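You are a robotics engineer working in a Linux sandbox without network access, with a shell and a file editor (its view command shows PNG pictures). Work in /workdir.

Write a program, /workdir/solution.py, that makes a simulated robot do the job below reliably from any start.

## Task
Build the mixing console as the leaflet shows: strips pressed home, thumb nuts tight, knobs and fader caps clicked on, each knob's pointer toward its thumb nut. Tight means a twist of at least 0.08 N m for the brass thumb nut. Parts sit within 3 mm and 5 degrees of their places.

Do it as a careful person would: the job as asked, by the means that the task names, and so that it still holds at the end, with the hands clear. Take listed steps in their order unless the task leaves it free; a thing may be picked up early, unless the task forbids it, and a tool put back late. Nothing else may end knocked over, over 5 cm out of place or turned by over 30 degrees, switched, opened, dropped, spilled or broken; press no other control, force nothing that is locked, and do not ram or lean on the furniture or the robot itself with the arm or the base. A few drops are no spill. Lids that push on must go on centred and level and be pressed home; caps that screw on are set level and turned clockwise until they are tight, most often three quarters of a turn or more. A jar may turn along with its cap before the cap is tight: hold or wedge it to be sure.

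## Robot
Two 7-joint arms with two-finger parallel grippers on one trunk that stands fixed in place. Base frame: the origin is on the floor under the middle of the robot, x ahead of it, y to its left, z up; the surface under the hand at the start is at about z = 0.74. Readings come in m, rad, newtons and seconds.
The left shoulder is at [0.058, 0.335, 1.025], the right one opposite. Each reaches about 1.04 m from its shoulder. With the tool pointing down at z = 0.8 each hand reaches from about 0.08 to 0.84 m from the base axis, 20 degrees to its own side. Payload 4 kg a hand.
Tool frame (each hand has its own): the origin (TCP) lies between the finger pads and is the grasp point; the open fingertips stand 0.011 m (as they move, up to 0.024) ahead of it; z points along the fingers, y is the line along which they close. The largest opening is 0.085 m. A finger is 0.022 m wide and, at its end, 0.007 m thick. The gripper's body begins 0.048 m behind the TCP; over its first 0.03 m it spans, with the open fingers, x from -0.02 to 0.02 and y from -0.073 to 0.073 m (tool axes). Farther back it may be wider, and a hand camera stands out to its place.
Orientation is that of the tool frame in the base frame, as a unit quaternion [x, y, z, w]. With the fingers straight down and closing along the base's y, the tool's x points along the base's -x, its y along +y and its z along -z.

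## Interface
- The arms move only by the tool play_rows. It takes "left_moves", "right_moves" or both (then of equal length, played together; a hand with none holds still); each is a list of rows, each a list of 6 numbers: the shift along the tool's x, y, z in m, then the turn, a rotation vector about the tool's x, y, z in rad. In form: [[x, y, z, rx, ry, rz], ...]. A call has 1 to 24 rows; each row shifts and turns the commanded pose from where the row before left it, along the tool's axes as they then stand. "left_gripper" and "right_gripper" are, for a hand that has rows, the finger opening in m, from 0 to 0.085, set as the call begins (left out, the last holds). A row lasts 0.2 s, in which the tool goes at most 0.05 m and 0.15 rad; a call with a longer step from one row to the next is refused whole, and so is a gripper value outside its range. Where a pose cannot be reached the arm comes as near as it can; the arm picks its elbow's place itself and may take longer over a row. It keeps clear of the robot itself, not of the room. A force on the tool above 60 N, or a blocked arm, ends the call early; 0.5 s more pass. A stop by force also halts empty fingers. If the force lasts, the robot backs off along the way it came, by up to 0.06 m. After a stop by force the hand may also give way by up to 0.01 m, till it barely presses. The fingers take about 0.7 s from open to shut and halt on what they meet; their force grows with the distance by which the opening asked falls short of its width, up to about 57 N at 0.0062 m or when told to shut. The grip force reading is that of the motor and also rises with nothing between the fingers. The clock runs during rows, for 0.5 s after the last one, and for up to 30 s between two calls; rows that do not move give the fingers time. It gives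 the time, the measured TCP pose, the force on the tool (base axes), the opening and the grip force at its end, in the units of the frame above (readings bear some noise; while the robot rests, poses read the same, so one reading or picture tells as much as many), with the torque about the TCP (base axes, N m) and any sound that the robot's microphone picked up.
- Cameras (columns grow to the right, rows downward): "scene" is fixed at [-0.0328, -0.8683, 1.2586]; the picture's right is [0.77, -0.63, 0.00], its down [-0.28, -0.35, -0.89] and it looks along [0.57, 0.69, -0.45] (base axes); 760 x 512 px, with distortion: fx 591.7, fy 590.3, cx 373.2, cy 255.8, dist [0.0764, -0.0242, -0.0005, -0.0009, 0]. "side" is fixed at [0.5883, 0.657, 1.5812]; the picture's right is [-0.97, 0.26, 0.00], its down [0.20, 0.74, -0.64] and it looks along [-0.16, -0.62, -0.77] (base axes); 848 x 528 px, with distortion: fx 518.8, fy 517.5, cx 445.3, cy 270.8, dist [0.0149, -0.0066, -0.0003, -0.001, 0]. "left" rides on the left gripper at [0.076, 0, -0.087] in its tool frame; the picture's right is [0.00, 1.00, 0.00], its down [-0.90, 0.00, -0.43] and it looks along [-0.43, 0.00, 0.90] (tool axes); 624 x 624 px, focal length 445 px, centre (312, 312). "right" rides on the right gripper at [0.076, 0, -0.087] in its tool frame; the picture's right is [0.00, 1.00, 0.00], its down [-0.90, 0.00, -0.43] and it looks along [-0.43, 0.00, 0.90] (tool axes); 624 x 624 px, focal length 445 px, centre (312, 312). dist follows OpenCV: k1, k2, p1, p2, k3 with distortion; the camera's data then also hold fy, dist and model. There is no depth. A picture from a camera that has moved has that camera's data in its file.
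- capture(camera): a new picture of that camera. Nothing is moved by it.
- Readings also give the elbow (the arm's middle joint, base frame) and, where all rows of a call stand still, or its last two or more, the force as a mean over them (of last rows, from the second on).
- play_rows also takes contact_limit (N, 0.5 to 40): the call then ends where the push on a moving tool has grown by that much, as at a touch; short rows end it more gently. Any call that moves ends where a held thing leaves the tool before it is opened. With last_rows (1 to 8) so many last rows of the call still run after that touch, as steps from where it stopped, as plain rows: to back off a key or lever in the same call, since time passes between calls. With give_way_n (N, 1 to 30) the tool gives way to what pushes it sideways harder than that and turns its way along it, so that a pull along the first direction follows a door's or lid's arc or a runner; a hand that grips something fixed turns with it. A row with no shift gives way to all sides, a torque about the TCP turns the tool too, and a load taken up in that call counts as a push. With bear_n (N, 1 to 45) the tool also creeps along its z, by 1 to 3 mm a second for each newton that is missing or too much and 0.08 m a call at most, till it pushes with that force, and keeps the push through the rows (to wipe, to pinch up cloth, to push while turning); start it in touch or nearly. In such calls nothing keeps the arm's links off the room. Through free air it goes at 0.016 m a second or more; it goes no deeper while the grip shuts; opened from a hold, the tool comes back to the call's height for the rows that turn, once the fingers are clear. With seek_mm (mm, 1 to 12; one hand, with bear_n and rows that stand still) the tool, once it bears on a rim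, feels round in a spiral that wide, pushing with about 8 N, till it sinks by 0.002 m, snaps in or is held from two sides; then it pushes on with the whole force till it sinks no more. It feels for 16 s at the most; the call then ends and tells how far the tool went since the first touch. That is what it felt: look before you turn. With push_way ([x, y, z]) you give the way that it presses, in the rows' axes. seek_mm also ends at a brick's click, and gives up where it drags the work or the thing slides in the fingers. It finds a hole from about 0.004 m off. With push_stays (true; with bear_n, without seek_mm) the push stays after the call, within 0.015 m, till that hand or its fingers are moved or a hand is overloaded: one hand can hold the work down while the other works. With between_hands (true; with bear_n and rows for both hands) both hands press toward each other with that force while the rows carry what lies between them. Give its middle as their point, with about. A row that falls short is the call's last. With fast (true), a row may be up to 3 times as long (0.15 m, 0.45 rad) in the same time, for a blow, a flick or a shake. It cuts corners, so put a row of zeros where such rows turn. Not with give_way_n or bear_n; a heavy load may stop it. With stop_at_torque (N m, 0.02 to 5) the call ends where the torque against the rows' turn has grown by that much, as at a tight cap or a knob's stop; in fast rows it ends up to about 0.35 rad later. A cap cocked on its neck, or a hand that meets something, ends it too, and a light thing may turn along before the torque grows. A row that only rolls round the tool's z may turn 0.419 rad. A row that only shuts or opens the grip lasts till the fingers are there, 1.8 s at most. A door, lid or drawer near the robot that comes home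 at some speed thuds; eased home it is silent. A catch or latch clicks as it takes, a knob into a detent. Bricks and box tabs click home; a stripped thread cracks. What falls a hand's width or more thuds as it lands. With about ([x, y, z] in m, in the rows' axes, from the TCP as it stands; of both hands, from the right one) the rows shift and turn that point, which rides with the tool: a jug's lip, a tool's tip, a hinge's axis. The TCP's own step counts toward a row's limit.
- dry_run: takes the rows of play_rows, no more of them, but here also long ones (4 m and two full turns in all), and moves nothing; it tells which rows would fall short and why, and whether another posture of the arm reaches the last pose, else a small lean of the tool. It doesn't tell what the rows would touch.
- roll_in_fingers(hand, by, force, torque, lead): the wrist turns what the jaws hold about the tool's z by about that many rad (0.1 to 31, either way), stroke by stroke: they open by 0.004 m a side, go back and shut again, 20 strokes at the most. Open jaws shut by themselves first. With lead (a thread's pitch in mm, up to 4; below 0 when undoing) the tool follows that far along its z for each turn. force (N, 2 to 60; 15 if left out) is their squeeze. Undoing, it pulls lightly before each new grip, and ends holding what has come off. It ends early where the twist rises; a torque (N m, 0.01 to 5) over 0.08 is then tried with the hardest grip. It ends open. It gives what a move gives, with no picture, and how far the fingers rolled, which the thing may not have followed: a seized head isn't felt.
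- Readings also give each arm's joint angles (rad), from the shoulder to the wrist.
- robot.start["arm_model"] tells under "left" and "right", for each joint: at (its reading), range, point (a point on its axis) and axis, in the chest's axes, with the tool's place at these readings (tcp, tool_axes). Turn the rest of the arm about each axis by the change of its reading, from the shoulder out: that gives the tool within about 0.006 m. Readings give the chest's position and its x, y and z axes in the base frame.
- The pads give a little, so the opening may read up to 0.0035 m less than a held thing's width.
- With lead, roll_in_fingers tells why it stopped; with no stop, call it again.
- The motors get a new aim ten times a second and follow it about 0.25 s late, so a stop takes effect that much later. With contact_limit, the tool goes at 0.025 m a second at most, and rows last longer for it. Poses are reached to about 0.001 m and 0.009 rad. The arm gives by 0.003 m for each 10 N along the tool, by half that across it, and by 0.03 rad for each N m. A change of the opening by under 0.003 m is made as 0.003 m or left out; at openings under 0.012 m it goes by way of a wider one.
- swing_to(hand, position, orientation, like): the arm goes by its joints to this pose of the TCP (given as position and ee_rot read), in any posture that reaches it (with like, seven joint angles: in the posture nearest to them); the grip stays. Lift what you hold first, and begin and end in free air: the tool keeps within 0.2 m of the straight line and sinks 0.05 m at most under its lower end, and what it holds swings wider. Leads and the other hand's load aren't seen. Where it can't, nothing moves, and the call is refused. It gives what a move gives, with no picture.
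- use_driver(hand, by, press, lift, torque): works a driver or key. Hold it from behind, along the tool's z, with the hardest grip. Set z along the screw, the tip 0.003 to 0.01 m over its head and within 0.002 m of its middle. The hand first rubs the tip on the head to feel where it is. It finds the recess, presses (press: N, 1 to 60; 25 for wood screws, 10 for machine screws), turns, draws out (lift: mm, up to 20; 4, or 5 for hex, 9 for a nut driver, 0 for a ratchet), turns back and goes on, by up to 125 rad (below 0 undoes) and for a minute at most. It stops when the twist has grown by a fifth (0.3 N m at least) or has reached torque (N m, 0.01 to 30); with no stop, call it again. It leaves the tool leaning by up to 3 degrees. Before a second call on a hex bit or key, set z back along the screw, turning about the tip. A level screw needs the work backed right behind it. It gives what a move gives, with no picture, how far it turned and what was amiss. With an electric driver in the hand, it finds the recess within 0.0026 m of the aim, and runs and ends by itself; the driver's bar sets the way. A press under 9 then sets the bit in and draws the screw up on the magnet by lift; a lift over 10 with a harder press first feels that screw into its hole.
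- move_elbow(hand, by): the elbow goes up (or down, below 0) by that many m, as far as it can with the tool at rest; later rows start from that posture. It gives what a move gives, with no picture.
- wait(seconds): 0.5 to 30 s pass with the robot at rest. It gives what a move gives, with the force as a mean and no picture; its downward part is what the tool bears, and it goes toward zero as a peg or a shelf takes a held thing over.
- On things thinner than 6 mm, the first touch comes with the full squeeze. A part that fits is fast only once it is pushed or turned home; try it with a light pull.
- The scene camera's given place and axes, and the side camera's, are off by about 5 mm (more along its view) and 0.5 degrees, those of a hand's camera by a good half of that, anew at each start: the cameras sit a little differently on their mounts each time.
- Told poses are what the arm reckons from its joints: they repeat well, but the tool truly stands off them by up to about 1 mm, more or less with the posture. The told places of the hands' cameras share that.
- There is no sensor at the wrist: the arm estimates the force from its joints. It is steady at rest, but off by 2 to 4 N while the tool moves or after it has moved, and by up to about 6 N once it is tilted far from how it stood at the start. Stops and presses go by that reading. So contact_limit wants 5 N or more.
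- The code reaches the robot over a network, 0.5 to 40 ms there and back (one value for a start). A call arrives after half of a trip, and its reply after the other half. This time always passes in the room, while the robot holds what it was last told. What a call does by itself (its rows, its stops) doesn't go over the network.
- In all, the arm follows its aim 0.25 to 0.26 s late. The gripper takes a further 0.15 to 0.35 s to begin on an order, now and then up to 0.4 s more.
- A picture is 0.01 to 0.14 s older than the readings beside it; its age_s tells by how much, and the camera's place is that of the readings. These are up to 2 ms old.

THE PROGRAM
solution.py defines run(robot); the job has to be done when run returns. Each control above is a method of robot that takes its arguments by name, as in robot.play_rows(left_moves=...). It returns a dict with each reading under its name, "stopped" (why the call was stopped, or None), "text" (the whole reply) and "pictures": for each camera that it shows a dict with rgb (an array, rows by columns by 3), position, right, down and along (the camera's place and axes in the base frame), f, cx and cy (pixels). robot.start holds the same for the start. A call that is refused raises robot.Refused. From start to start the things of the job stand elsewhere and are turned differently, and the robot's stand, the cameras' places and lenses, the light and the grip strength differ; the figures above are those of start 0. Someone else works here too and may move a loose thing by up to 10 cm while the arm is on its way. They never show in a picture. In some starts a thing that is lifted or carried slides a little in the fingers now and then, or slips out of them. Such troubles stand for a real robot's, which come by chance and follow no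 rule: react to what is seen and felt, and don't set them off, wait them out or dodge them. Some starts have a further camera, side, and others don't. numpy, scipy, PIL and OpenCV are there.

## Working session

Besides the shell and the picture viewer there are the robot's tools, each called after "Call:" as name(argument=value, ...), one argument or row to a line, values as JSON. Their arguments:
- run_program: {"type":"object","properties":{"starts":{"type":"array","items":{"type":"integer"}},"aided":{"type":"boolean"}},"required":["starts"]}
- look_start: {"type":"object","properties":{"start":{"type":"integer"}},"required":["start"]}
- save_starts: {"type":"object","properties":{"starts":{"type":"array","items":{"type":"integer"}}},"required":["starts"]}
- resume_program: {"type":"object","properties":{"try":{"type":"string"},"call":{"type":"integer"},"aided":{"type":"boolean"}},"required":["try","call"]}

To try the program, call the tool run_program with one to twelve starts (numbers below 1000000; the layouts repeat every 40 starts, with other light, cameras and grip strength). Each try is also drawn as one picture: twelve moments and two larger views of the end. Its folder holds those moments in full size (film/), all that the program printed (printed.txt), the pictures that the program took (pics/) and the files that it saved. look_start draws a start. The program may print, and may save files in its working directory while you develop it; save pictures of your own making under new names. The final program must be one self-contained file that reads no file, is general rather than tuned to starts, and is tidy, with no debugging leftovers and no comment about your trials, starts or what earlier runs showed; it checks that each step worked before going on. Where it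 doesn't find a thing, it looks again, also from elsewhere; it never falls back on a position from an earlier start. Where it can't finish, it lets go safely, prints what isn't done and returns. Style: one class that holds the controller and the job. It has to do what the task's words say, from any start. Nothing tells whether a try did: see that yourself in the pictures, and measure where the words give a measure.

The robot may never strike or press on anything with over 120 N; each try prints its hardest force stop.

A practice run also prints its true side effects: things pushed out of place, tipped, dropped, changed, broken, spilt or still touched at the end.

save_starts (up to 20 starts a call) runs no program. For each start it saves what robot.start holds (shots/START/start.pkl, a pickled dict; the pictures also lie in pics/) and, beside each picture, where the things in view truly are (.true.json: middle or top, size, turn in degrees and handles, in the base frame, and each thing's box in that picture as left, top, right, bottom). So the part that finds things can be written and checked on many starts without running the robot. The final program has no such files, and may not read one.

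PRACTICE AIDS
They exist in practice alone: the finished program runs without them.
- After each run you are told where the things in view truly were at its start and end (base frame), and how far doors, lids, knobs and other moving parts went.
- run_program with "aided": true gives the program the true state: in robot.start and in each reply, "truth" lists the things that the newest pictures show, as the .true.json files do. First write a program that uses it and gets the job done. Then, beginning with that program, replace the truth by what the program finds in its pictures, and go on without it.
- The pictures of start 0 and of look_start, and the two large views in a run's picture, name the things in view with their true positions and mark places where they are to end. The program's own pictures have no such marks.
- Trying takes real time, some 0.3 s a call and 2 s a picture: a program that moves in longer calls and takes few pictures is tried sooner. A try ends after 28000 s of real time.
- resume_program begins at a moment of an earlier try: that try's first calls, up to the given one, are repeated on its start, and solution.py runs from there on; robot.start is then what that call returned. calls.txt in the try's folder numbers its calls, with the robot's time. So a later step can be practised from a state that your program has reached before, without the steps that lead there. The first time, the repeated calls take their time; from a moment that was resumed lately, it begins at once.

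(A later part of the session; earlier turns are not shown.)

View /workdir/start0/pics/000_side.png

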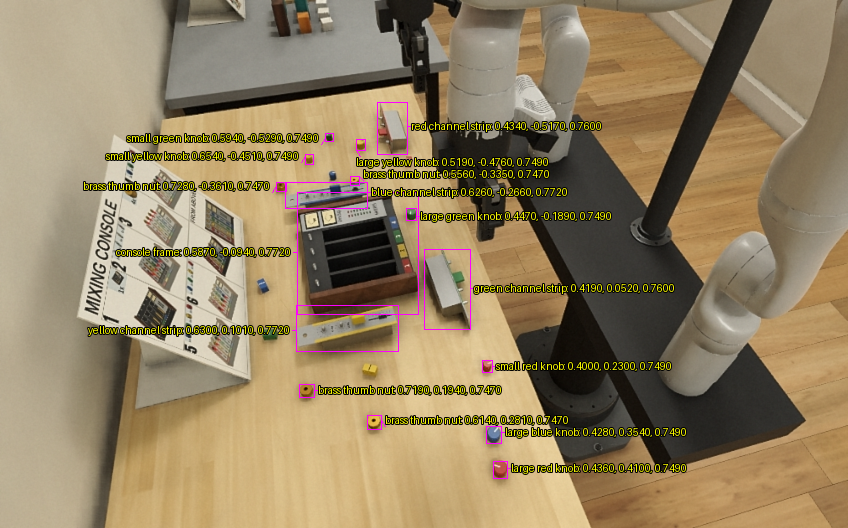

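```bash
cd /workdir; for s in 0 7 8 23; do echo "--- $s"; cut -c1-260 runs/014_start$s/printed.txt | tail -n 25; done; grep -n "== bring\|!!" runs/014_start23/log.txt | head -40
```

```text
--- 0
yellow large knob: the hand did not get to where it was sent
yellow large knob: the hand did not get to where it was sent
blue large knob: the hand did not get to where it was sent
blue large knob: the hand did not get to where it was sent
blue large knob: the hand did not get to where it was sent
red small knob: the hand did not get to where it was sent
red small knob: the hand did not get to where it was sent
red small knob: the hand did not get to where it was sent
yellow small knob: the hand did not get to where it was sent
yellow small knob: the hand did not get to where it was sent
yellow small knob: the hand did not get to where it was sent
green small knob: the small knob does not go on
green small knob: the hand did not get to where it was sent
green small knob: the hand did not get to where it was sent
blue small knob: the console is not where it was
blue small knob: the hand did not get to where it was sent
blue small knob: the hand did not get to where it was sent
red cap: the hand did not get to where it was sent
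red cap: the hand did not get to where it was sent
red cap: the hand did not get to where it was sent
blue cap: the hand did not get to where it was sent
blue cap: the hand did not get to where it was sent
blue cap: the hand did not get to where it was sent
Not done: yellow large knob, blue large knob, red small knob, yellow small knob, green small knob, blue small knob, red cap, blue cap
t 1926.3 real 2165 calls 867
--- 7
survey 21 t 48.2 real 76
thumb nut of the red strip: the nut has slipped out of the fingers
thumb nut of the red strip: the fingers did not close on the nut
thumb nut of the green strip: it could not be picked up
thumb nut of the green strip: it could not be picked up
thumb nut of the green strip: it could not be picked up
red cap: the cap has slipped out of the fingers
red cap: the cap does not go on
red cap: it is not in sight
Not done: thumb nut of the green strip, red cap
t 1724.2 real 1957 calls 931
--- 8
red small knob: the hand did not get to where it was sent
red small knob: the hand did not get to where it was sent
yellow small knob: the hand did not get to where it was sent
yellow small knob: the hand did not get to where it was sent
yellow small knob: the hand did not get to where it was sent
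green small knob: the hand did not get to where it was sent
green small knob: the hand did not get to where it was sent
green small knob: the hand did not get to where it was sent
blue small knob: the hand did not get to where it was sent
blue small knob: the hand did not get to where it was sent
blue small knob: the hand did not get to where it was sent
red cap: the hand did not get to where it was sent
red cap: the hand did not get to where it was sent
red cap: the hand did not get to where it was sent
yellow cap: the hand did not get to where it was sent
yellow cap: the hand did not get to where it was sent
yellow cap: the hand did not get to where it was sent
green cap: the console is not where it was
green cap: the hand did not get to where it was sent
green cap: the hand did not get to where it was sent
blue cap: the console is not where it was
blue cap: the hand did not get to where it was sent
blue cap: the hand did not get to where it was sent
Not done: yellow strip, green strip, blue strip, thumb nut of the red strip, thumb nut of the yellow strip, thumb nut of the green strip, thumb nut of the blue strip, red large knob, yellow large knob, green large knob, blue large knob, red small knob, yellow 
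t 3040.5 real 2757 calls 1740
--- 23
yellow large knob: the hand did not get to where it was sent
yellow large knob: the hand did not get to where it was sent
green large knob: the hand did not get to where it was sent
green large knob: the hand did not get to where it was sent
green large knob: the hand did not get to where it was sent
blue large knob: the fingers did not close on the large knob
blue large knob: the hand did not get to where it was sent
blue large knob: the hand did not get to where it was sent
yellow small knob: the hand did not get to where it was sent
yellow small knob: the hand did not get to where it was sent
yellow small knob: the hand did not get to where it was sent
green small knob: the hand did not get to where it was sent
green small knob: the hand did not get to where it was sent
green small knob: the hand did not get to where it was sent
blue small knob: the small knob does not go on
blue small knob: the hand did not get to where it was sent
blue small knob: the hand did not get to where it was sent
red cap: the cap has slipped out of the fingers
red cap: the hand did not get to where it was sent
red cap: the hand did not get to where it was sent
yellow cap: the hand did not get to where it was sent
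yellow cap: the hand did not get to where it was sent
yellow cap: the hand did not get to where it was sent
Not done: thumb nut of the blue strip, yellow large knob, green large knob, blue large knob, yellow small knob, green small knob, blue small knob, red cap, yellow cap
t 1803.2 real 1972 calls 839
45:== bring strip red call 39 real 105
74:== bring strip yellow call 62 real 135
103:== bring strip green call 85 real 161
156:== bring strip blue call 129 real 219
191:== bring nut red call 158 real 258
219:== bring nut yellow call 180 real 488
266:== bring nut green call 218 real 738
294:== bring nut blue call 240 real 977
341:!!  RuntimeError('it could not be picked up')
343:== bring nut blue call 271 real 1048
416:!!  RuntimeError('it could not be picked up')
418:== bring nut blue call 328 real 1149
491:!!  RuntimeError('it could not be picked up')
493:== bring large knob red call 385 real 1255
526:== bring large knob yellow call 411 real 1292
538:!!  RuntimeError('the large knob has slipped out of the fingers')
540:== bring large knob yellow call 421 real 1305
605:!!  RuntimeError('the hand did not get to where it was sent')
609:== bring large knob yellow call 468 real 1383
612:!!  RuntimeError('the hand did not get to where it was sent')
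614:== bring large knob green call 471 real 1385
628:!!  RuntimeError('the hand did not get to where it was sent')
632:== bring large knob green call 485 real 1400
635:!!  RuntimeError('the hand did not get to where it was sent')
637:== bring large knob green call 488 real 1402
640:!!  RuntimeError('the hand did not get to where it was sent')
642:== bring large knob blue call 491 real 1403
655:!!  RuntimeError('the fingers did not close on the large knob')
657:== bring large knob blue call 502 real 1416
685:!!  RuntimeError('the hand did not get to where it was sent')
687:== bring large knob blue call 524 real 1445
691:!!  RuntimeError('the hand did not get to where it was sent')
693:== bring small knob red call 527 real 1448
727:== bring small knob yellow call 554 real 1485
741:!!  RuntimeError('the hand did not get to where it was sent')
745:== bring small knob yellow call 568 real 1507
748:!!  RuntimeError('the hand did not get to where it was sent')
750:== bring small knob yellow call 571 real 1509
753:!!  RuntimeError('the hand did not get to where it was sent')
755:== bring small knob green call 574 real 1511
```

```bash
cd /workdir; grep -n "left the tool" -B6 -A3 runs/014_start*/log.txt runs/016_start*/log.txt runs/013_start*/log.txt | cut -c1-260 | head -150
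```

```text
runs/014_start23/log.txt-531-   c414 t1266 r n2  [718.9 -510.0 812.4|-73.3 t0.2] w33.6 [ 0.1  1.8 -0.3] q3 0.3 r-2.23 
runs/014_start23/log.txt-532-   c415 t1267 r n1  [720.8 -509.6 790.7|-73.3 t0.4] w33.6 [-0.9  1.8 -0.1] q3 0.3 r-2.24 
runs/014_start23/log.txt-533-   c416 t1269 r n1  [719.3 -510.0 790.3|-73.4 t0.2] w33.6 [-0.6  2.2  0.5] q3 0.3 r-2.23 
runs/014_start23/log.txt-534-   c417 t1271 r n6 L [719.4 -509.7 767.6|-73.4 t0.2] w33.6 [-1.8  2.3  1.6] q3 0.3 r-2.24 
runs/014_start23/log.txt-535-   c418 t1272 r n1  [718.8 -509.0 767.8|-73.4 t0.3] w21.7 [-1.6  2.4  1. ] q3 0.3 r-2.24 
runs/014_start23/log.txt-536-   c419 t1272 r n1  [718.4 -509.6 788.0|-73.4 t0.2] w21.7 [-2.4  1.6  0.9] q3 0.3 r-2.24 
runs/014_start23/log.txt:537:   c420 t1274 r n20  [705.7 -396.0 862.3|-104.3 t0.2] w0.0 [-2.   1.3 -0.3] q3 0.4 r-1.59 ['heard: thud', 'stopped in row 7 (right hand): the held thing left the tool; the commanded pose is now the measured one']
runs/014_start23/log.txt-538-!!  RuntimeError('the large knob has slipped out of the fingers')
runs/014_start23/log.txt-539-   c421 t1275 r n2  [705.9 -396.0 912.2|-104.2 t0.2] w0.0 [ 0.3  2.6 -0.7] q3 0.4 r-1.57 
runs/014_start23/log.txt-540-== bring large knob yellow call 421 real 1305
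--
runs/014_start23/log.txt-1040-   c745 t1680 r n2  [748.2 -448.2 812.5|-167.6 t22.0] w26.2 [-0.3  2.  -1.7] q3 1.7 r0.28 
runs/014_start23/log.txt-1041-   c746 t1681 r n1  [756.4 -446.3 789.6|-168.1 t22.0] w26.2 [-1.9  1.8 -1.1] q3 1.7 r0.29 
runs/014_start23/log.txt-1042-   c747 t1682 r n1  [756.4 -446.2 790.7|-168.1 t22.0] w26.2 [-1.9  1.5 -1.7] q3 1.7 r0.29 
runs/014_start23/log.txt-1043-   c748 t1684 r n6 L [764.7 -444.4 769.5|-167.7 t22.2] w26.2 [-0.8  0.6 -0.8] q3 1.8 r0.27 
runs/014_start23/log.txt-1044-   c749 t1685 r n1  [764.6 -444.5 769.6|-167.7 t22.2] w14.0 [-0.7  0.6 -0.6] q3 1.8 r0.27 
runs/014_start23/log.txt-1045-   c750 t1686 r n1  [764.9 -444.2 790.1|-167.6 t22.2] w14.0 [-1.1  1.6 -1.5] q3 1.7 r0.26 
runs/014_start23/log.txt:1046:   c751 t1689 r n12  [698.5 -426.6 800.6|-110.4 t21.9] w0.0 [-0.5  1.3  0.2] q3 1.5 r-0.94 ['stopped in row 12 (right hand): the held thing left the tool; the commanded pose is now the measured one']
runs/014_start23/log.txt-1047-!!  RuntimeError('the cap has slipped out of the fingers')
runs/014_start23/log.txt-1048-   c752 t1690 r n2  [692.2 -444.4 847.8|-110.5 t21.8] w0.0 [-1.6  1.   0.1] q3 1.5 r-0.97 
runs/014_start23/log.txt-1049-== bring cap red call 752 real 1839
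--
runs/014_start7/log.txt-211-   c171 t249 l n1  [578.4 457.4 790.9|179.7 t0.2] w32.4 [-1.  -2.6  0. ] q3 0.2 r0.38 
runs/014_start7/log.txt-212-   c172 t250 l n1  [578.5 456.9 792.0|-179.8 t0.5] w32.0 [-0.4 -1.2 -0.5] q3 0.2 r0.36 
runs/014_start7/log.txt-213-   c173 t250 l n1  [578.8 457.9 791.5|179.8 t0.5] w32.0 [-1.9 -1.7 -1.2] q3 0.2 r0.38 
runs/014_start7/log.txt-214-   c174 t252 l n6 L [579.0 456.9 769.8|-179.8 t0.1] w32.4 [ 1.3 -1.7  0.7] q3 0.2 r0.37 
runs/014_start7/log.txt-215-   c175 t253 l n1  [578.9 456.9 769.7|-179.8 t0.1] w20.8 [ 1.2 -1.6  0.7] q3 0.2 r0.37 
runs/014_start7/log.txt-216-   c176 t254 l n1  [578.7 457.1 790.5|-179.8 t0.1] w20.8 [ 0.5 -3.3 -2.6] q3 0.2 r0.37 
runs/014_start7/log.txt:217:   c177 t257 l n15  [563.7 245.2 864.1|119.5 t0.5] w0.0 [-0.3 -1.6  0.1] q3 -0.1 r0.81 ['heard: thud', 'stopped in row 11 (left hand): the held thing left the tool; the commanded pose is now the measured one']
runs/014_start7/log.txt-218-!!  RuntimeError('the nut has slipped out of the fingers')
runs/014_start7/log.txt-219-   c178 t258 l n2  [563.4 244.7 914.3|119.5 t0.4] w0.0 [-1.3 -2.8 -1.3] q3 -0.1 r0.82 
runs/014_start7/log.txt-220-== bring nut red call 178 real 280
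--
runs/014_start7/log.txt-764-   c573 t1279 r n1  [504.8 -429.4 790.3|105.3 t0.1] w26.8 [ 0.3 -0.6  3.9] q3 0.3 r0.78 
runs/014_start7/log.txt-765-   c574 t1280 r n1  [503.8 -430.3 790.4|105.3 t0.1] w26.8 [0.6 0.4 3.3] q3 0.3 r0.77 
runs/014_start7/log.txt-766-   c575 t1281 r n1  [504.2 -428.5 789.3|105.3 t0.4] w26.8 [-0.5  0.   3.5] q3 0.3 r0.77 
runs/014_start7/log.txt-767-   c576 t1283 r n6 L [504.8 -428.7 768.8|105.3 t0.1] w26.8 [-0.5  0.1  4.3] q3 0.3 r0.76 
runs/014_start7/log.txt-768-   c577 t1284 r n1  [504.8 -428.8 768.8|105.3 t0.1] w14.0 [-0.7 -0.1  4.2] q3 0.3 r0.76 
runs/014_start7/log.txt-769-   c578 t1285 r n1  [504.6 -429.3 788.5|105.3 t0.1] w14.0 [-0.3 -0.5  1.5] q3 0.3 r0.77 
runs/014_start7/log.txt:770:   c579 t1289 r n24  [463.1 -158.2 863.5|-133.2 t0.4] w0.0 [0.  0.9 1.7] q3 -0.2 r-0.28 ['heard: thud', 'stopped in row 19 (right hand): the held thing left the tool; the commanded pose is now the measured one']
runs/014_start7/log.txt-771-!!  RuntimeError('the cap has slipped out of the fingers')
runs/014_start7/log.txt-772-   c580 t1290 r n2  [463.0 -158.1 914.0|-133.2 t0.3] w0.0 [-0.2  1.   1.4] q3 -0.2 r-0.30 
runs/014_start7/log.txt-773-== bring cap red call 580 real 1445
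--
runs/016_start4/log.txt-334-      fit strip [ 1.1  1.4 -0.4 -0.4 -0.2 -2.3] 355 1.00
runs/016_start4/log.txt-335-   c240 t271 l n2  [587.9 337.4 855.0|-169.8 t0.1] w21.1 [0.8 1.2 0.2] q0.0,0.7,0.1 r-0.12/-0.17 
runs/016_start4/log.txt-336-   c241 t272 l n1  [588.7 336.7 833.4|-170.2 t0.1] w21.1 [ 1.4  1.  -0.3] q0.0,0.7,0.1 r-0.11/-0.17 
runs/016_start4/log.txt-337-   c242 t273 l n6 L [588.9 336.8 810.9|-170.2 t0.2] w21.1 [0.1 0.4 2.4] q0.0,0.8,0.1 r-0.10/-0.17 
runs/016_start4/log.txt-338-   c243 t274 l n1  [588.6 336.9 810.7|-170.2 t0.4] w6.9 [-1.1  0.3  1.8] q0.0,0.8,0.1 r-0.10/-0.16 
runs/016_start4/log.txt-339-   c244 t275 l n1  [587.9 336.8 830.6|-170.2 t0.1] w6.9 [-0.3  0.6 -1.2] q0.0,0.7,0.1 r-0.11/-0.16 
runs/016_start4/log.txt:340:   c245 t277 l n12  [526.6 162.2 906.6|-136.1 t0.3] w0.0 [-0.6  1.3  0.8] q0.5,0.6,0.2 r-0.99/-1.12 ['stopped in row 7 (left hand): the held thing left the tool; the commanded pose is now the measured one']
runs/016_start4/log.txt-341-!!  RuntimeError('the strip has slipped out of the fingers')
runs/016_start4/log.txt-342-the strip has slipped out of the fingers
runs/016_start4/log.txt-343-   c246 t278 l n2  [526.5 162.6 957.0|-136.1 t0.5] w0.0 [ 2.  -0.7  1.1] q0.5,0.5,0.2 r-1.01/-1.11 
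```

```bash
cd /workdir; awk '/== bring large knob red/,/== bring large knob yellow/' runs/014_start7/log.txt | cut -c1-220; awk '/== bring cap yellow/,/== bring cap green/' runs/014_start7/log.txt | cut -c1-220 | tail -50;  awk '/== bring strip red/,/== bring strip yellow/' runs/014_start7/log.txt | cut -c1-220 | tail -22
```

```text
== bring large knob red call 342 real 1105
 pick large knob [277.1 425.5 740.0|-12.0 t0.0] right tool [275.9 420.0 770.0|-102.0 t22.0] rest [416.0 291.1 740.0|-20.0 t0.0]
   c343 t1013 r n13  [272.8 396.1 835.5|-102.1 t22.0] w33.5 [ 0.6 -0.3  2.4] q3 -0.3 r0.06 
   c344 PIC v088 examine
      fit large knob [ -0.3   0.    0.   -0.   -0.  -35.5] 179 0.91
   c345 t1014 r n2  [273.3 403.3 813.9|-103.8 t22.3] w33.5 [0.6 1.4 3.6] q3 -0.2 r0.09 
   c346 t1015 r n1  [275.5 410.9 789.0|-104.4 t21.5] w33.5 [1.2 1.5 1.5] q3 -0.2 r0.10 
   c347 t1016 r n1  [275.1 412.2 789.8|-103.9 t22.3] w33.5 [1.8 1.1 2.7] q3 -0.2 r0.09 
   c348 t1017 r n1  [274.8 411.0 790.0|-103.9 t22.2] w33.5 [1.6 1.1 1.4] q3 -0.2 r0.09 
   c349 t1019 r n6 L [277.3 419.1 770.1|-104.3 t21.7] w33.5 [1.  0.8 1.2] q3 -0.2 r0.09 
   c350 t1020 r n1  [277.4 419.2 770.1|-104.3 t21.7] w22.0 [0.9 0.6 1.2] q3 -0.2 r0.09 
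   c351 t1021 r n1  [277.2 419.2 790.4|-104.3 t21.8] w22.0 [1.  1.5 2.3] q3 -0.2 r0.09 
   c352 t1023 r n9  [414.7 285.9 800.5|-109.8 t21.8] w22.0 [ 1.3 -0.8  1.9] q3 -0.3 r-0.06 
   c353 PIC v089 set_down
      fit large knob [-0.3 -0.2 -0.   0.   0.   2.7] 114 0.97
   c354 t1025 r n1  [413.5 285.5 778.0|-110.1 t22.0] w22.0 [1.3 1.6 1.5] q3 -0.2 r-0.05 
   c355 t1027 r n6 L [414.9 286.0 769.8|-110.2 t22.1] w22.0 [-0.2  1.3  2.1] q3 -0.2 r-0.05 ['stopped in row 6 (right hand): the force on the tool changed by as much as was asked; the commanded pose now l']
   c356 t1028 r n1  [413.8 285.6 769.9|-109.6 t22.0] w33.5 [-0.8  1.6  1.9] q3 -0.2 r-0.06 
   c357 t1029 r n1  [407.9 270.2 811.0|-109.6 t22.0] w33.5 [1.5 1.1 1.8] q3 -0.3 r-0.07 
 pick large knob [416.0 291.1 740.0|-20.0 t0.0] left tool [416.0 291.1 768.1|-140.0 t0.0] rest None
   c358 t1035 r n23  [316.5 -579.9 1000.1|140.5 t0.5] w33.5 [0.1 1.4 2. ] q3 0.4 r-0.18 
   c359 t1039 l n10  [415.7 291.3 837.9|-140.0 t0.2] w33.5 [-0.3 -2.2 -0.8] q3 0.1 r-0.75 
   c360 PIC v090 examine
      fit large knob [ 0.1  0.1 -0.  -0.   0.  24.5] 156 0.95
   c361 t1040 l n2  [415.8 291.2 813.1|-139.5 t0.2] w33.5 [ 0.  -2.5 -0.8] q3 0.1 r-0.75 
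   c362 t1041 l n1  [415.3 290.9 790.0|-139.6 t0.1] w33.5 [ 1.  -3.2 -0.5] q3 0.1 r-0.74 
   c363 t1042 l n1  [415.4 291.1 790.1|-139.6 t0.1] w33.5 [ 1.1 -2.5 -0.1] q3 0.1 r-0.74 
   c364 t1044 l n6 L [415.8 292.0 768.1|-139.6 t0.1] w33.5 [-1.9 -2.   1.3] q3 0.0 r-0.73 
   c365 t1045 l n1  [415.4 292.5 768.9|-139.7 t0.3] w21.6 [-0.5 -2.8  2.7] q3 0.1 r-0.74 
   c366 t1046 l n1  [415.7 292.3 788.1|-139.7 t0.3] w21.6 [ 0.  -2.5 -0.9] q3 0.1 r-0.74 
   c367 t1048 l n12  [526.0 149.2 864.5|152.2 t0.1] w21.6 [ 0.6 -0.4 -0.2] q3 -0.2 r-0.02 
   c368 t1050 l n4 L [525.8 149.7 840.1|152.2 t0.1] w21.6 [-1.4 -1.6  0.4] q3 -0.2 r-0.03 
   c369 PIC v091 aim
      fit console [-0.7  0.  -0.   0.   0.   5.3] 558 0.63
      fit large knob [-0.5  0.6  0.  -0.   0.   1.8] 69 0.97
      fit strip [ 0.  -0.1  0.   0.  -0.  -0. ] 53 0.67
  aim ('[525.7 150.1 824.7|152.5 t0.0]', 'held', '[-1.2 0.6 28.9|-119.9 t0.0]')
   c370 t1052 l n1  [525.6 149.7 838.3|152.2 t0.1] w21.6 [-0.3 -2.2  1.1] q3 -0.2 r-0.03 
   c371 t1052 l n1  [526.4 150.4 838.5|152.2 t0.1] w21.6 [-0.4 -2.6  0.7] q3 -0.2 r-0.03 
   c372 t1053 l n1  [525.3 150.3 838.0|152.8 t0.5] w21.6 [ 0.8 -2.4 -0.8] q3 -0.2 r-0.04 
   c373 t1055 l n4 L [525.2 150.4 825.6|152.8 t0.4] w21.6 [-1.3 -1.9  3.1] q3 -0.2 r-0.04 ['stopped in row 4 (left hand): the force on the tool changed by as much as was asked; the commanded pose now li']
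   c374 t1056 l n1  [525.1 150.4 825.5|152.8 t0.3] w21.6 [-2.6 -1.1  8. ] q3 -0.2 r-0.04 
   c375 t1056 l n1  [525.1 150.4 825.4|152.8 t0.3] w21.6 [-4.3 -0.5 13.3] q3 -0.2 r-0.04 
   c376 t1057 l n1  [525.1 150.4 825.3|152.8 t0.2] w21.6 [-4.5 -0.8 18.3] q3 -0.2 r-0.04 
   c377 t1058 l n1  [524.9 150.7 824.0|152.8 t0.1] w21.6 [-3.4 -0.5 20.9] q3 -0.2 r-0.04 ['heard: snap']
   c378 t1058 l n1  [525.0 150.6 824.1|152.9 t0.3] w21.6 [-1.9 -1.3  5.9] q3 -0.2 r-0.04 
   c379 t1060 l n1  [524.9 150.7 824.0|152.9 t0.3] w30.4 [-0.3 -2.   1.9] q3 -0.2 r-0.04 
   c380 t1061 l n1  [525.0 151.2 866.6|152.5 t0.4] w30.4 [-1.5 -2.4  1.4] q3 -0.2 r-0.02 
   c381 PIC v092 fit
== bring large knob yellow call 381 real 1158
== bring cap yellow call 822 real 1815
 pick cap [423.2 394.4 740.0|65.7 t0.0] left tool [423.2 394.4 768.3|-24.3 t0.0] rest None
   c823 t1601 r n9  [319.5 -580.3 999.4|-137.1 t0.1] w84.8 [1.5 0.7 2.7] q3 0.6 r-1.65 
   c824 t1604 l n8  [424.0 394.5 838.3|-23.9 t0.1] w25.6 [-2.8 -1.7  1.3] q3 0.1 r-2.47 
   c825 PIC v185 examine
      fit cap [-0.3 -0.2  0.   0.   0.  -7.8] 157 0.95
   c826 t1606 l n2  [424.0 394.1 812.7|-24.8 t0.1] w25.6 [-1.1 -1.6  0.8] q3 0.1 r-2.44 
   c827 t1606 l n1  [423.8 395.1 790.6|-24.8 t0.0] w25.6 [-0.6 -1.9  2.4] q3 0.1 r-2.43 
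   c828 t1607 l n1  [424.6 395.0 790.8|-24.8 t0.0] w25.6 [-1.6 -2.2  2.3] q3 0.1 r-2.43 
   c829 t1608 l n1  [424.6 393.5 790.0|-24.8 t0.0] w25.6 [-0.3 -2.2  1.2] q3 0.1 r-2.43 
   c830 t1610 l n6 L [424.2 394.7 768.9|-24.2 t0.0] w25.6 [-0.6 -2.   2. ] q3 0.1 r-2.42 
   c831 t1611 l n1  [424.1 394.7 769.0|-24.2 t0.0] w14.0 [-0.6 -1.9  2. ] q3 0.1 r-2.42 
   c832 t1612 l n1  [423.8 394.5 789.0|-24.2 t0.1] w14.0 [ 1.3 -3.9 -0.6] q3 0.1 r-2.45 
   c833 t1617 l n23  [417.8 104.2 863.1|-177.5 t0.3] w14.0 [-0.2 -1.  -0.1] q3 -0.6 r-1.01 
   c834 t1618 l n5 L [419.2 104.7 838.9|-178.1 t0.2] w14.0 [ 0.8 -2.7  0.9] q3 -0.6 r-1.05 
   c835 PIC v186 aim
      fit console [-1.  -0.5  0.2  0.  -0.   1.1] 964 0.64
      fit cap [-1.5  0.3 -0.  -0.   0.   1.9] 60 0.98
      fit strip [ 0.1  0.   0.  -0.   0.   1.2] 209 0.81
  aim ('[419.5 103.9 824.2|-177.3 t0.0]', 'held', '[-1.6 0.3 29.0|-89.9 t0.0]')
   c836 t1620 l n1  [419.5 103.6 835.4|-177.3 t0.4] w14.0 [ 0.4 -1.9  0.5] q3 -0.6 r-1.06 
   c837 t1621 l n1  [419.6 103.7 836.6|-177.3 t0.2] w14.0 [-0.5 -1.9 -1.5] q3 -0.6 r-1.06 
   c838 t1622 l n4 L [419.3 103.9 831.3|-177.3 t0.2] w14.0 [-2.1 -0.1 -1.6] q3 -0.6 r-1.06 ['stopped in row 3 (left hand): the force on the tool changed by as much as was asked; the commanded pose now li']
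   c839 PIC v187 aim
      fit console [ 0.3  0.1  0.1  0.  -0.   0.2] 849 0.61
      fit cap [ 1.5 -0.2  0.   0.   0.  -1.4] 59 1.00
      fit strip [ 0.1  0.   0.  -0.   0.   1. ] 195 0.79
  aim ('[418.3 103.8 822.7|-177.4 t0.0]', 'held', '[-0.1 0.2 27.4|-90.0 t0.0]')
   c840 t1624 l n1  [419.3 104.1 834.5|-177.3 t0.2] w14.0 [-1.9 -1.3 -0.8] q3 -0.6 r-1.06 
   c841 t1624 l n1  [418.3 103.4 834.1|-177.3 t0.2] w14.0 [-1.2 -2.  -1.8] q3 -0.6 r-1.06 
   c842 t1625 l n1  [417.9 103.7 834.2|-177.7 t0.5] w14.0 [-0.9 -2.  -1. ] q3 -0.6 r-1.07 
   c843 t1626 l n1  [419.2 104.2 834.3|-177.1 t0.2] w14.0 [-0.7 -2.4 -1.1] q3 -0.6 r-1.06 
   c844 t1628 l n4 L [418.6 103.7 824.9|-177.1 t0.2] w14.0 [ 1.5 -2.5  0.1] q3 -0.6 r-1.07 ['stopped in row 4 (left hand): the force on the tool changed by as much as was asked; the commanded pose now li']
   c845 t1628 l n1  [418.7 103.5 824.8|-177.1 t0.2] w14.0 [ 0.3 -1.8  5.8] q3 -0.6 r-1.07 
   c846 t1629 l n1  [418.7 103.4 824.7|-177.3 t0.1] w14.0 [ 0.6 -1.  12. ] q3 -0.6 r-1.07 
   c847 t1630 l n1  [418.9 103.8 823.8|-177.3 t0.1] w14.0 [-0.9 -1.5 17.3] q3 -0.6 r-1.07 ['heard: snap']
   c848 t1631 l n1  [418.9 103.8 823.9|-177.3 t0.2] w14.0 [ 1.  -3.3  2.5] q3 -0.6 r-1.07 
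   c849 t1632 l n1  [418.4 103.9 822.0|-177.3 t0.2] w22.0 [ 0.8 -0.8 -0.8] q3 -0.6 r-1.08 
   c850 t1633 l n1  [418.6 103.8 867.8|-177.3 t0.2] w22.0 [-1.2 -4.1 -0.3] q3 -0.6 r-1.02 
   c851 PIC v188 fit
== bring cap green call 851 real 1854
   c55 PIC v018 aim
      fit console [-0.  -0.1  0.1  0.  -0.  -0.3] 190 0.94
      fit strip [ 0.3 -0.   0.   0.7  1.7  0.2] 143 0.99
  aim ('[460.3 146.8 821.4|-177.8 t0.1]', 'held', '[23.7 -0.1 71.2|-90.0 t0.1]')
   c56 t105 r n1  [460.7 146.6 865.3|-178.1 t0.4] w6.8 [ 0.   2.  -0.9] q3 0.1 r0.81 
   c57 t105 r n1  [460.4 147.4 862.8|-178.1 t0.5] w6.8 [ 0.8  2.2 -0.1] q3 0.1 r0.81 
   c58 t106 r n1  [460.0 146.1 865.1|-177.9 t0.3] w6.8 [-0.4  2.3 -0.6] q3 0.1 r0.81 
   c59 t109 r n12 L [460.1 146.9 822.3|-177.5 t0.3] w6.8 [-1.9 -0.2  5.5] q3 0.1 r0.80 
   c60 t110 r n1  [460.4 147.4 822.3|-177.5 t0.3] w6.8 [-2.9 -1.1  9.8] q3 0.1 r0.80 
   c61 t110 r n1  [460.3 147.4 822.2|-177.5 t0.4] w6.8 [-3.2 -1.8 13.9] q3 0.1 r0.80 
   c62 t111 r n1  [460.4 147.8 822.2|-177.6 t0.4] w6.8 [-4.2 -2.9 18.2] q3 0.1 r0.81 
   c63 t112 r n1  [460.3 147.6 822.1|-177.5 t0.5] w6.8 [-4.5 -2.8 22. ] q3 0.1 r0.80 
   c64 t113 r n1  [460.2 147.5 822.0|-177.5 t0.6] w6.8 [-4.4 -3.4 25.9] q3 0.1 r0.80 
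   c65 t114 r n1  [459.9 147.5 821.9|-177.5 t0.8] w6.8 [-4.2 -3.5 29.3] q3 0.1 r0.81 
   c66 t114 r n1  [459.9 147.3 821.9|-177.6 t0.9] w6.8 [-3.6 -2.4 31.4] q3 0.1 r0.80 
   c67 t115 r n1  [459.9 146.9 822.0|-177.6 t0.9] w6.8 [-2.8 -2.1 35. ] q3 0.1 r0.80 
   c68 t116 r n1  [459.8 146.7 821.0|-177.6 t1.0] w6.8 [-1.9 -2.1 38.9] q3 0.1 r0.80 ['heard: snap']
   c69 t116 r n1  [459.9 146.9 821.0|-177.6 t0.7] w6.8 [-1.6 -0.8  8. ] q3 0.1 r0.81 
   c70 t118 r n1  [459.9 146.9 821.0|-177.6 t0.8] w15.2 [-0.2  1.   3.1] q3 0.1 r0.81 
   c71 t119 r n1  [459.5 146.8 861.5|-177.6 t0.4] w15.2 [-0.5  1.5  1.5] q3 0.1 r0.81 
   c72 PIC v019 fit
== bring strip yellow call 72 real 142
```

```bash
cd /workdir; awk '/== bring nut yellow/,/== bring nut green/' runs/014_start7/log.txt | cut -c1-420 | tail -22; for s in 0 7 23 8; do awk '/== bring/{if(n)printf "%s:%d ",k,n; n=0;k=$3} /  aim/{n++} END{print k,n}' runs/014_start$s/log.txt; done; ls runs/014_start7; tail -c 1500 runs/014_start7/calls.txt
```

```text
      fit nut [-0.2  0.   0.  -0.  -0.  -0. ] 114 0.89
   c230 t510 l n2  [565.8 286.4 815.0|135.0 t0.3] w32.4 [-0.2 -2.1  0.5] q3 -0.0 r0.66 
   c231 t510 l n1  [566.0 287.1 791.9|135.0 t0.3] w32.4 [-1.9 -1.6  0.7] q3 -0.0 r0.66 
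   c232 t512 l n6 L [566.1 286.8 770.0|135.0 t0.2] w32.4 [-1.6 -2.7  1.1] q3 -0.0 r0.66 
   c233 t513 l n1  [566.1 286.8 770.0|135.0 t0.3] w20.0 [-1.4 -2.7  1.3] q3 -0.0 r0.66 
   c234 t514 l n1  [565.9 286.9 790.3|135.0 t0.3] w20.0 [-3.  -2.  -2.4] q3 -0.1 r0.66 
   c235 t518 l n15  [561.1 109.5 864.8|47.6 t0.4] w20.0 [-0.9 -1.4 -0.6] q3 -0.5 r1.62 
   c236 t519 l n5 L [560.9 110.1 840.3|47.3 t0.3] w20.0 [-1.3 -2.3  0.4] q3 -0.4 r1.62 
   c237 PIC v048 aim
      fit console [-0.   0.1 -0.4 -0.  -0.   0.1] 528 0.62
      fit nut [ 0.9  0.5 -0.  -0.  -0.   0. ] 76 0.97
  aim ('[561.7 110.4 823.5|47.3 t0.0]', 'held', '[0.8 0.5 30.0|135.0 t0.0]')
   c238 t520 l n1  [561.9 110.7 836.5|47.3 t0.1] w20.0 [ 0.8 -2.1  0.3] q3 -0.4 r1.62 
   c239 t521 l n1  [561.8 110.6 837.7|47.3 t0.2] w20.0 [ 0.4 -1.8  0.3] q3 -0.4 r1.62 
   c240 t523 l n4 L [562.3 110.3 829.3|47.3 t0.5] w20.0 [ 0.  -2.2 -1. ] q3 -0.4 r1.62 ['stopped in row 4 (left hand): the force on the tool changed by as much as was asked; the commanded pose now li']
   c241 t584 l n0  [562.5 108.8 827.5|-43.3 t1.0] w30.8 [-1.7 -3.6  1.4] q3 -0.9 r2.93 ['fingers rolled: 14.137', 'strokes: 6']
   c242 t655 l n0  [561.4 109.6 825.6|-33.4 t1.0] w30.8 [-1.  -2.2 -2.6] q3 -0.8 r2.76 ['fingers rolled: 15.533', 'strokes: 6']
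   c243 t706 l n0  [561.3 110.3 824.3|101.9 t1.4] w30.8 [-2.  -0.7 -0.8] q3 -0.3 r0.73 ['fingers rolled: 8.046', 'strokes: 5', 'stopped: the twist at the wrist rose to the torque asked for']
   c244 t707 l n1  [561.3 110.3 824.3|101.9 t1.4] w27.6 [-1.8 -0.7 -0.8] q3 -0.3 r0.73 
   c245 t708 l n1  [560.2 108.5 869.6|101.9 t1.5] w27.6 [-2.2 -3.6 -2.3] q3 -0.3 r0.75 
   c246 PIC v049 fit
== bring nut green call 246 real 768
strip:1 strip:1 strip:1 strip:1 nut:1 nut:1 nut:1 nut:1 large:1 large:1 small:24 small:1 cap:5 cap:1 cap 0
strip:1 strip:1 strip:1 strip:1 nut:1 nut:1 nut:1 large:1 large:3 large:1 large:1 small:1 small:1 small:1 small:1 cap:24 cap:2 cap:1 cap 5
strip:1 strip:1 strip:1 strip:1 nut:1 nut:1 nut:1 large:1 small:1 small:24 cap:5 cap 1
strip:1 strip:24 strip:1 strip:1 nut:1 nut:1 large:1 large:1 small:1 cap:1 cap:1 cap 0
calls.txt
film
film.png
log.txt
map.pkl
pics
printed.txt
s0028.pkl
s0072.pkl
s0098.pkl
s0138.pkl
s0161.pkl
s0178.pkl
s0188.pkl
s0212.pkl
s0246.pkl
s0286.pkl
s0303.pkl
s0320.pkl
s0342.pkl
s0381.pkl
s0418.pkl
s0443.pkl
s0468.pkl
s0493.pkl
s0518.pkl
s0544.pkl
s0569.pkl
s0580.pkl
s0739.pkl
s0822.pkl
s0851.pkl
s0868.pkl
solution.py
v001.pkl
v002.pkl
v003.pkl
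v004.pkl
v005.pkl
v006.pkl
v007.pkl
v008.pkl
v009.pkl
v010.pkl
v011.pkl
v012.pkl
v013.pkl
v014.pkl
v015.pkl
v016.pkl
v017.pkl
v018.pkl
v019.pkl
v020.pkl
v021.pkl
v022.pkl
v023.pkl
v024.pkl
v025.pkl
v026.pkl
v027.pkl
v028.pkl
v029.pkl
v030.pkl
v031.pkl
v032.pkl
v033.pkl
v034.pkl
v035.pkl
v036.pkl
v037.pkl
v038.pkl
v039.pkl
v040.pkl
v041.pkl
v042.pkl
v043.pkl
v044.pkl
v045.pkl
v046.pkl
v047.pkl
v048.pkl
v049.pkl
v050.pkl
v051.pkl
v052.pkl
v053.pkl
v054.pkl
v055.pkl
v056.pkl
v057.pkl
v058.pkl
v059.pkl
v060.pkl
v061.pkl
v062.pkl
v063.pkl
v064.pkl
v065.pkl
v066.pkl
v067.pkl
v068.pkl
v069.pkl
v070.pkl
v071.pkl
v072.pkl
v073.pkl
v074.pkl
v075.pkl
v076.pkl
v077.pkl
v078.pkl
v079.pkl
v080.pkl
v081.pkl
v082.pkl
v083.pkl
v084.pkl
v085.pkl
v086.pkl
v087.pkl
v088.pkl
v089.pkl
v090.pkl
v091.pkl
v092.pkl
v093.pkl
v094.pkl
v095.pkl
v096.pkl
v097.pkl
v098.pkl
v099.pkl
v100.pkl
v101.pkl
v102.pkl
v103.pkl
v104.pkl
v105.pkl
v106.pkl
v107.pkl
v108.pkl
v109.pkl
v110.pkl
v111.pkl
v112.pkl
v113.pkl
v114.pkl
v115.pkl
v116.pkl
v117.pkl
v118.pkl
v119.pkl
v120.pkl
v121.pkl
v122.pkl
v123.pkl
v124.pkl
v125.pkl
v126.pkl
v127.pkl
v128.pkl
v129.pkl
v130.pkl
v131.pkl
v132.pkl
v133.pkl
v134.pkl
v135.pkl
v136.pkl
v137.pkl
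v138.pkl
v139.pkl
v140.pkl
v141.pkl
v142.pkl
v143.pkl
v144.pkl
v145.pkl
v146.pkl
v147.pkl
v148.pkl
v149.pkl
v150.pkl
v151.pkl
v152.pkl
v153.pkl
v154.pkl
v155.pkl
v156.pkl
v157.pkl
v158.pkl
v159.pkl
v160.pkl
v161.pkl
v162.pkl
v163.pkl
v164.pkl
v165.pkl
v166.pkl
v167.pkl
v168.pkl
v169.pkl
v170.pkl
v171.pkl
v172.pkl
v173.pkl
v174.pkl
v175.pkl
v176.pkl
v177.pkl
v178.pkl
v179.pkl
v180.pkl
v181.pkl
v182.pkl
v183.pkl
v184.pkl
v185.pkl
v186.pkl
v187.pkl
v188.pkl
v189.pkl
v190.pkl
v191.pkl
v192.pkl
v193.pkl
v194.pkl
v195.pkl
v196.pkl
v197.pkl
v198.pkl
v199.pkl
v200.pkl
s
866 1653.8 s play_rows
867 1654.6 s play_rows
868 1654.6 s capture
869 1658.1 s play_rows
870 1658.2 s capture
871 1659.5 s play_rows
872 1660.2 s play_rows
873 1660.9 s play_rows
874 1661.7 s play_rows
875 1663.4 s play_rows
876 1664.7 s play_rows
877 1665.5 s play_rows
878 1667.4 s play_rows
879 1667.5 s capture
880 1668.5 s play_rows
881 1670.3 s play_rows
882 1671.6 s play_rows
883 1672.5 s play_rows
884 1676.1 s play_rows
885 1676.1 s capture
886 1677.4 s play_rows
887 1678.2 s play_rows
888 1678.9 s play_rows
889 1679.6 s play_rows
890 1681.4 s play_rows
891 1682.7 s play_rows
892 1683.6 s play_rows
893 1687.5 s play_rows
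894 1689.0 s play_rows
895 1689.1 s capture
896 1690.7 s play_rows
897 1691.4 s play_rows
898 1692.1 s play_rows
899 1693.6 s play_rows
900 1693.7 s capture
901 1695.2 s play_rows
902 1695.9 s play_rows
903 1696.7 s play_rows
904 1697.4 s play_rows
905 1698.5 s play_rows
906 1698.6 s capture
907 1700.2 s play_rows
908 1700.9 s play_rows
909 1701.7 s play_rows
910 1702.4 s play_rows
911 1703.7 s play_rows
912 1703.8 s capture
913 1705.4 s play_rows
914 1706.2 s play_rows
915 1706.9 s play_rows
916 1707.6 s play_rows
917 1709.1 s play_rows
918 1709.1 s capture
919 1710.7 s play_rows
920 1711.5 s play_rows
921 1712.3 s play_rows
922 1713.0 s play_rows
923 1714.6 s play_rows
924 1715.3 s play_rows
925 1716.1 s play_rows
926 1716.8 s play_rows
927 1717.5 s play_rows
928 1719.4 s play_rows
929 1720.1 s play_rows
930 1720.2 s capture
931 1724.2 s play_rows
```

```bash
cd /workdir; awk '/== bring small knob green/{c++} c==1' runs/014_start0/log.txt | cut -c1-150 | head -60; echo ......;  awk '/== bring small knob blue/{c++} c==1' runs/014_start23/log.txt | cut -c1-150 | head -50
```

```text
== bring small knob green call 558 real 1686
 pick small knob [593.7 -528.9 740.0|-51.0 t0.0] right tool [593.7 -528.9 768.3|-156.0 t0.0] rest None
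   c559 t1584 r n13  [595.6 -528.1 838.3|-155.9 t0.2] w28.5 [ 0.5 -1.5  1.9] q3 1.6 r-0.01 
   c560 PIC v118 examine
      fit small knob [ -0.3  -0.2  -0.   -0.    0.  -20.6] 116 0.94
   c561 t1586 r n2  [593.2 -527.9 813.9|-157.0 t0.3] w28.5 [-0.9 -0.1  0.6] q3 1.6 r0.02 
   c562 t1586 r n1  [594.3 -530.2 790.1|-157.4 t0.0] w28.5 [0.5 0.5 0.3] q3 1.6 r0.03 
   c563 t1588 r n1  [592.6 -528.9 790.5|-157.3 t0.0] w28.5 [1.3 1.3 1.4] q3 1.6 r0.04 
   c564 t1588 r n1  [593.9 -528.7 789.4|-156.8 t0.0] w28.5 [ 0.  -1.1 -0.7] q3 1.6 r0.03 
   c565 t1590 r n6 L [593.1 -529.0 768.9|-157.3 t0.0] w28.5 [-0.1  0.   1.2] q3 1.6 r0.04 
   c566 t1591 r n1  [593.1 -528.9 768.9|-157.3 t0.0] w15.4 [ 0.1 -0.1  1.2] q3 1.6 r0.04 
   c567 t1592 r n1  [592.9 -529.1 788.7|-157.3 t0.0] w15.4 [-0.1 -0.5  0.6] q3 1.6 r0.04 
   c568 t1595 r n14  [606.0 -86.8 863.4|165.7 t0.0] w15.4 [-1.2 -0.3 -0.6] q3 1.7 r1.30 
   c569 t1597 r n4 L [604.4 -87.6 841.0|165.7 t0.2] w15.4 [0.  0.3 0.1] q3 1.7 r1.33 
   c570 PIC v119 aim
      fit console [-0.1  0.2 -0.3 -0.  -0.  -0.3] 1201 0.74
      fit small knob [-0.4 -0.3  0.  -0.  -0.  -9.1] 34 0.77
      fit strip [0.1 0.  0.  0.  0.  0.6] 122 0.56
  aim ('[604.9 -87.6 824.2|165.3 t0.0]', 'held', '[-0.0 -0.3 28.9|-105.5 t0.0]')
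   c571 t1599 r n1  [604.6 -87.3 840.0|165.4 t0.1] w15.4 [-1.3 -0.3  4.8] q3 1.7 r1.33 
   c572 t1600 r n1  [604.7 -87.4 839.8|165.4 t0.1] w15.4 [-3.1 -0.5  8.9] q3 1.7 r1.33 
   c573 t1600 r n1  [604.9 -87.7 839.5|164.9 t0.5] w15.4 [-3.1 -0.4 12.7] q3 1.7 r1.33 
   c574 t1601 r n5 L [604.5 -88.2 838.6|165.1 t0.2] w15.4 [-0.9  0.3  0. ] q3 1.7 r1.34 ['stopped in row 3 (right hand): the force on the tool changed
   c575 PIC v120 aim
      fit console [ 0.2 -0.3 -0.1 -0.  -0.   0.2] 1161 0.73
      fit small knob [-2.3  0.1 -0.  -0.   0.  -3.2] 43 0.90
      fit strip [0.  0.  0.  0.  0.  0.5] 122 0.56
  aim ('[607.4 -88.3 828.1|165.1 t0.0]', 'held', '[-2.4 -0.1 32.9|-105.7 t0.0]')
   c576 t1603 r n1  [605.3 -88.5 842.1|165.1 t0.3] w15.4 [ 0.1  0.6 -0.2] q3 1.7 r1.33 
   c577 t1604 r n1  [607.7 -88.5 841.1|165.1 t0.2] w15.4 [ 0.1 -0.6  1.9] q3 1.7 r1.33 
   c578 t1605 r n1  [607.0 -87.7 841.5|165.1 t0.6] w15.4 [ 0.4 -0.7  0.1] q3 1.7 r1.33 
   c579 t1606 r n1  [607.3 -88.3 841.4|165.1 t0.2] w15.4 [ 1.1 -1.3 -1.3] q3 1.7 r1.33 
   c580 t1607 r n4 L [606.9 -88.3 839.7|165.1 t0.2] w15.4 [-1.2 -0.7  0.6] q3 1.7 r1.33 ['stopped in row 3 (right hand): the force on the tool changed
   c581 PIC v121 aim
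      fit console [-0.2  0.2  0.2 -0.  -0.  -0. ] 1192 0.75
      fit small knob [-1.2 -0.1 -0.  -0.   0.  -9.7] 38 0.79
      fit strip [0.  0.  0.  0.  0.  0.5] 126 0.58
  aim ('[608.4 -88.6 829.5|164.5 t0.0]', 'held', '[-3.6 -0.2 34.1|-106.3 t0.0]')
   c582 t1609 r n1  [607.0 -88.3 843.0|165.1 t0.2] w15.4 [ 0.4  0.8 -1.5] q3 1.7 r1.33 
   c583 t1609 r n1  [608.7 -89.0 842.2|164.8 t0.2] w15.4 [ 0.8  0.4 -0.4] q3 1.7 r1.32 
   c584 t1610 r n1  [608.5 -89.2 843.1|164.8 t0.1] w15.4 [0.  0.5 0.4] q3 1.7 r1.33 
   c585 t1611 r n1  [608.5 -89.1 843.1|164.3 t0.1] w15.4 [ 1.  -0.4  1.3] q3 1.7 r1.33 
   c586 t1612 r n4 L [608.3 -89.3 839.4|164.3 t0.1] w15.4 [ 1.3 -0.2 -0.3] q3 1.7 r1.34 ['stopped in row 4 (right hand): the force on the tool changed
   c587 PIC v122 aim
      fit console [ 0.   0.1 -0.1 -0.  -0.   0.1] 1197 0.77
      fit small knob [ 0.3 -0.  -0.  -0.   0.  -0.7] 42 0.88
      fit strip [0.  0.  0.  0.  0.  0.9] 136 0.61
  aim ('[608.1 -88.4 828.9|164.5 t0.0]', 'held', '[-3.3 -0.2 33.5|-106.3 t0.0]')
   c588 t1614 r n1  [608.3 -89.2 842.7|164.3 t0.2] w15.4 [ 0.6 -0.2 -1.6] q3 1.7 r1.34 
   c589 t1615 r n1  [608.4 -87.4 841.9|164.8 t0.2] w15.4 [-1.1 -1.  -0.5] q3 1.7 r1.33 
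   c590 t1616 r n1  [609.3 -88.2 842.2|164.3 t0.2] w15.4 [-1.3  0.6 -0.3] q3 1.7 r1.33 
   c591 t1616 r n1  [608.8 -87.6 842.2|164.8 t0.4] w15.4 [-0.7  1.3  0.2] q3 1.7 r1.32 
   c592 t1617 r n4 L [607.9 -87.4 840.2|164.4 t0.2] w15.4 [ 0.3 -0.7 -0.9] q3 1.7 r1.34 ['stopped in row 4 (right hand): the force on the tool changed
   c593 PIC v123 aim
      fit console [ 0.1 -0.3  0.1 -0.  -0.  -0.1] 1185 0.74
      fit small knob [-0.5  0.1 -0.   0.   0.   0.7] 39 0.81
      fit strip [0.  0.1 0.  0.  0.  0.3] 122 0.56
  aim ('[608.7 -88.7 829.9|164.5 t0.0]', 'held', '[-3.9 -0.1 34.5|-106.3 t0.0]')
   c594 t1619 r n1  [607.9 -87.3 843.9|164.3 t0.3] w15.4 [-0.9 -1.1 -1. ] q3 1.7 r1.34 
   c595 t1620 r n1  [608.5 -89.0 842.3|164.8 t0.6] w15.4 [-2.2  0.8 -1. ] q3 1.7 r1.32 
......
== bring small knob blue call 592 real 1533
 pick small knob [498.1 -395.5 740.0|132.0 t0.0] right tool [498.1 -395.5 768.3|57.0 t0.0] rest None
   c593 t1537 r n21  [497.5 -395.7 838.6|57.1 t0.3] w28.3 [-0.3  1.1  0.9] q3 1.8 r2.91 
   c594 PIC v138 examine
      fit small knob [  0.1  -0.1   0.    0.   -0.  -21. ] 115 0.94
   c595 t1538 r n2  [499.5 -394.3 813.0|55.7 t0.4] w28.3 [-1.5  0.3  1. ] q3 1.9 r2.96 
   c596 t1539 r n1  [497.4 -395.0 790.4|55.7 t0.3] w28.3 [-2.2  0.7  0.1] q3 1.9 r2.99 
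   c597 t1539 r n1  [499.5 -395.2 790.7|55.7 t0.4] w28.3 [-2.8  0.5  0.9] q3 1.9 r2.99 
   c598 t1540 r n1  [498.9 -394.9 790.4|55.7 t0.3] w28.3 [-1.9  1.   0.5] q3 1.9 r2.98 
   c599 t1542 r n6 L [498.4 -394.6 767.7|56.2 t0.3] w28.3 [-1.   1.8 -0.6] q3 2.0 r3.01 
   c600 t1543 r n1  [498.3 -394.6 767.8|56.2 t0.3] w15.0 [-1.   1.7 -0.6] q3 2.0 r3.01 
   c601 t1544 r n1  [498.0 -394.8 788.1|56.2 t0.3] w15.0 [-1.   1.7 -0.6] q3 1.9 r2.98 
   c602 t1549 r n22  [644.0 -123.0 861.6|-157.2 t0.3] w15.0 [-0.5  2.   0.1] q3 1.6 r0.54 
   c603 t1550 r n4 L [641.9 -121.8 839.4|-156.7 t0.3] w15.0 [0.4 1.  0.1] q3 1.6 r0.56 
   c604 PIC v139 aim
      fit console [ 0.3  0.5  0.6 -0.  -0.  -3.8] 669 0.58
      fit small knob [  2.1  -0.7   0.    0.   -0.  -10.9] 32 0.71
      fit strip [ 0.1  0.1 -0.  -0.   0.  -1.5] 157 0.64
  aim ('[640.7 -123.2 823.9|-157.8 t0.0]', 'held', '[2.0 -0.7 27.8|-75.6 t0.0]')
   c605 t1552 r n1  [641.0 -123.7 837.4|-157.7 t0.5] w15.0 [0.6 2.7 1. ] q3 1.6 r0.58 
   c606 t1553 r n1  [640.5 -122.7 837.6|-158.2 t0.2] w15.0 [0.7 2.6 0.2] q3 1.6 r0.59 
   c607 t1553 r n1  [641.0 -122.8 837.6|-157.7 t0.3] w15.0 [0.2 3.  0.7] q3 1.6 r0.58 
   c608 PIC v140 aim
      fit console [ 0.2  0.2 -0.  -0.  -0.  -0.1] 652 0.58
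      fit small knob [ 0.  -0.1  0.   0.  -0.  37.1] 33 0.72
      fit strip [ 0.1  0.1 -0.  -0.   0.  -1.6] 169 0.69
  aim ('[640.9 -123.1 823.9|-155.7 t0.0]', 'held', '[2.0 -0.8 27.8|-73.5 t0.0]')
   c609 t1555 r n1  [641.0 -123.2 837.5|-155.8 t0.5] w15.0 [-0.9  2.   2.5] q3 1.6 r0.55 
   c610 t1556 r n1  [640.8 -122.7 837.5|-155.8 t0.4] w15.0 [-0.7  0.9  2.3] q3 1.6 r0.55 
   c611 t1556 r n1  [640.6 -123.7 837.5|-155.8 t0.5] w15.0 [-0.3  1.6  2.3] q3 1.6 r0.55 
   c612 t1558 r n4 L [640.5 -123.6 837.5|-155.2 t0.4] w15.0 [-0.1  0.3  0.2] q3 1.6 r0.53 ['stopped in row 3 (right hand): the force on the tool chang
   c613 PIC v141 aim
      fit console [ 0.3  0.1 -0.1  0.  -0.   0.4] 615 0.55
      fit small knob [-1.4  0.3  0.   0.  -0.  21.4] 35 0.78
      fit strip [ 0.1  0.1 -0.  -0.   0.  -1. ] 154 0.64
  aim ('[642.4 -122.2 827.0|-154.4 t0.0]', 'held', '[0.7 -0.5 31.0|-72.3 t0.0]')
   c614 t1559 r n1  [640.7 -123.4 840.8|-155.2 t0.3] w15.0 [ 0.3  1.4 -0.7] q3 1.6 r0.53 
   c615 t1560 r n1  [642.5 -122.8 839.7|-154.7 t0.3] w15.0 [-0.8  0.4 -0.8] q3 1.6 r0.52 
   c616 t1561 r n1  [642.2 -121.7 840.5|-154.5 t0.1] w15.0 [-0.8  0.8 -0.4] q3 1.6 r0.52 
   c617 t1562 r n1  [642.7 -122.4 840.8|-154.5 t0.0] w15.0 [-0.6  0.7  0.3] q3 1.6 r0.52 
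   c618 PIC v142 aim
      fit console [-0.3  0.1  0.2 -0.  -0.  -0.3] 652 0.56
      fit small knob [-0.4 -0.3  0.  -0.  -0.  -3.1] 37 0.82
      fit strip [ 0.1  0.1 -0.  -0.   0.  -1. ] 135 0.57
  aim ('[642.5 -122.3 827.2|-154.6 t0.0]', 'held', '[0.3 -0.8 31.0|-72.5 t0.0]')
   c619 t1563 r n1  [642.7 -122.3 844.1|-154.5 t0.0] w15.0 [-1.3  1.3 -1. ] q3 1.6 r0.51 
   c620 t1564 r n1  [642.6 -122.4 840.0|-154.5 t0.0] w15.0 [-1.1  1.3  0.2] q3 1.6 r0.52 
   c621 t1566 r n4 L [642.4 -121.9 836.1|-154.5 t0.0] w15.0 [-1.3  1.5  0.7] q3 1.6 r0.52 ['stopped in row 4 (right hand): the force on the tool chang
   c622 PIC v143 aim
      fit console [ 0.  -0.3 -0.1  0.  -0.   0. ] 586 0.53
```

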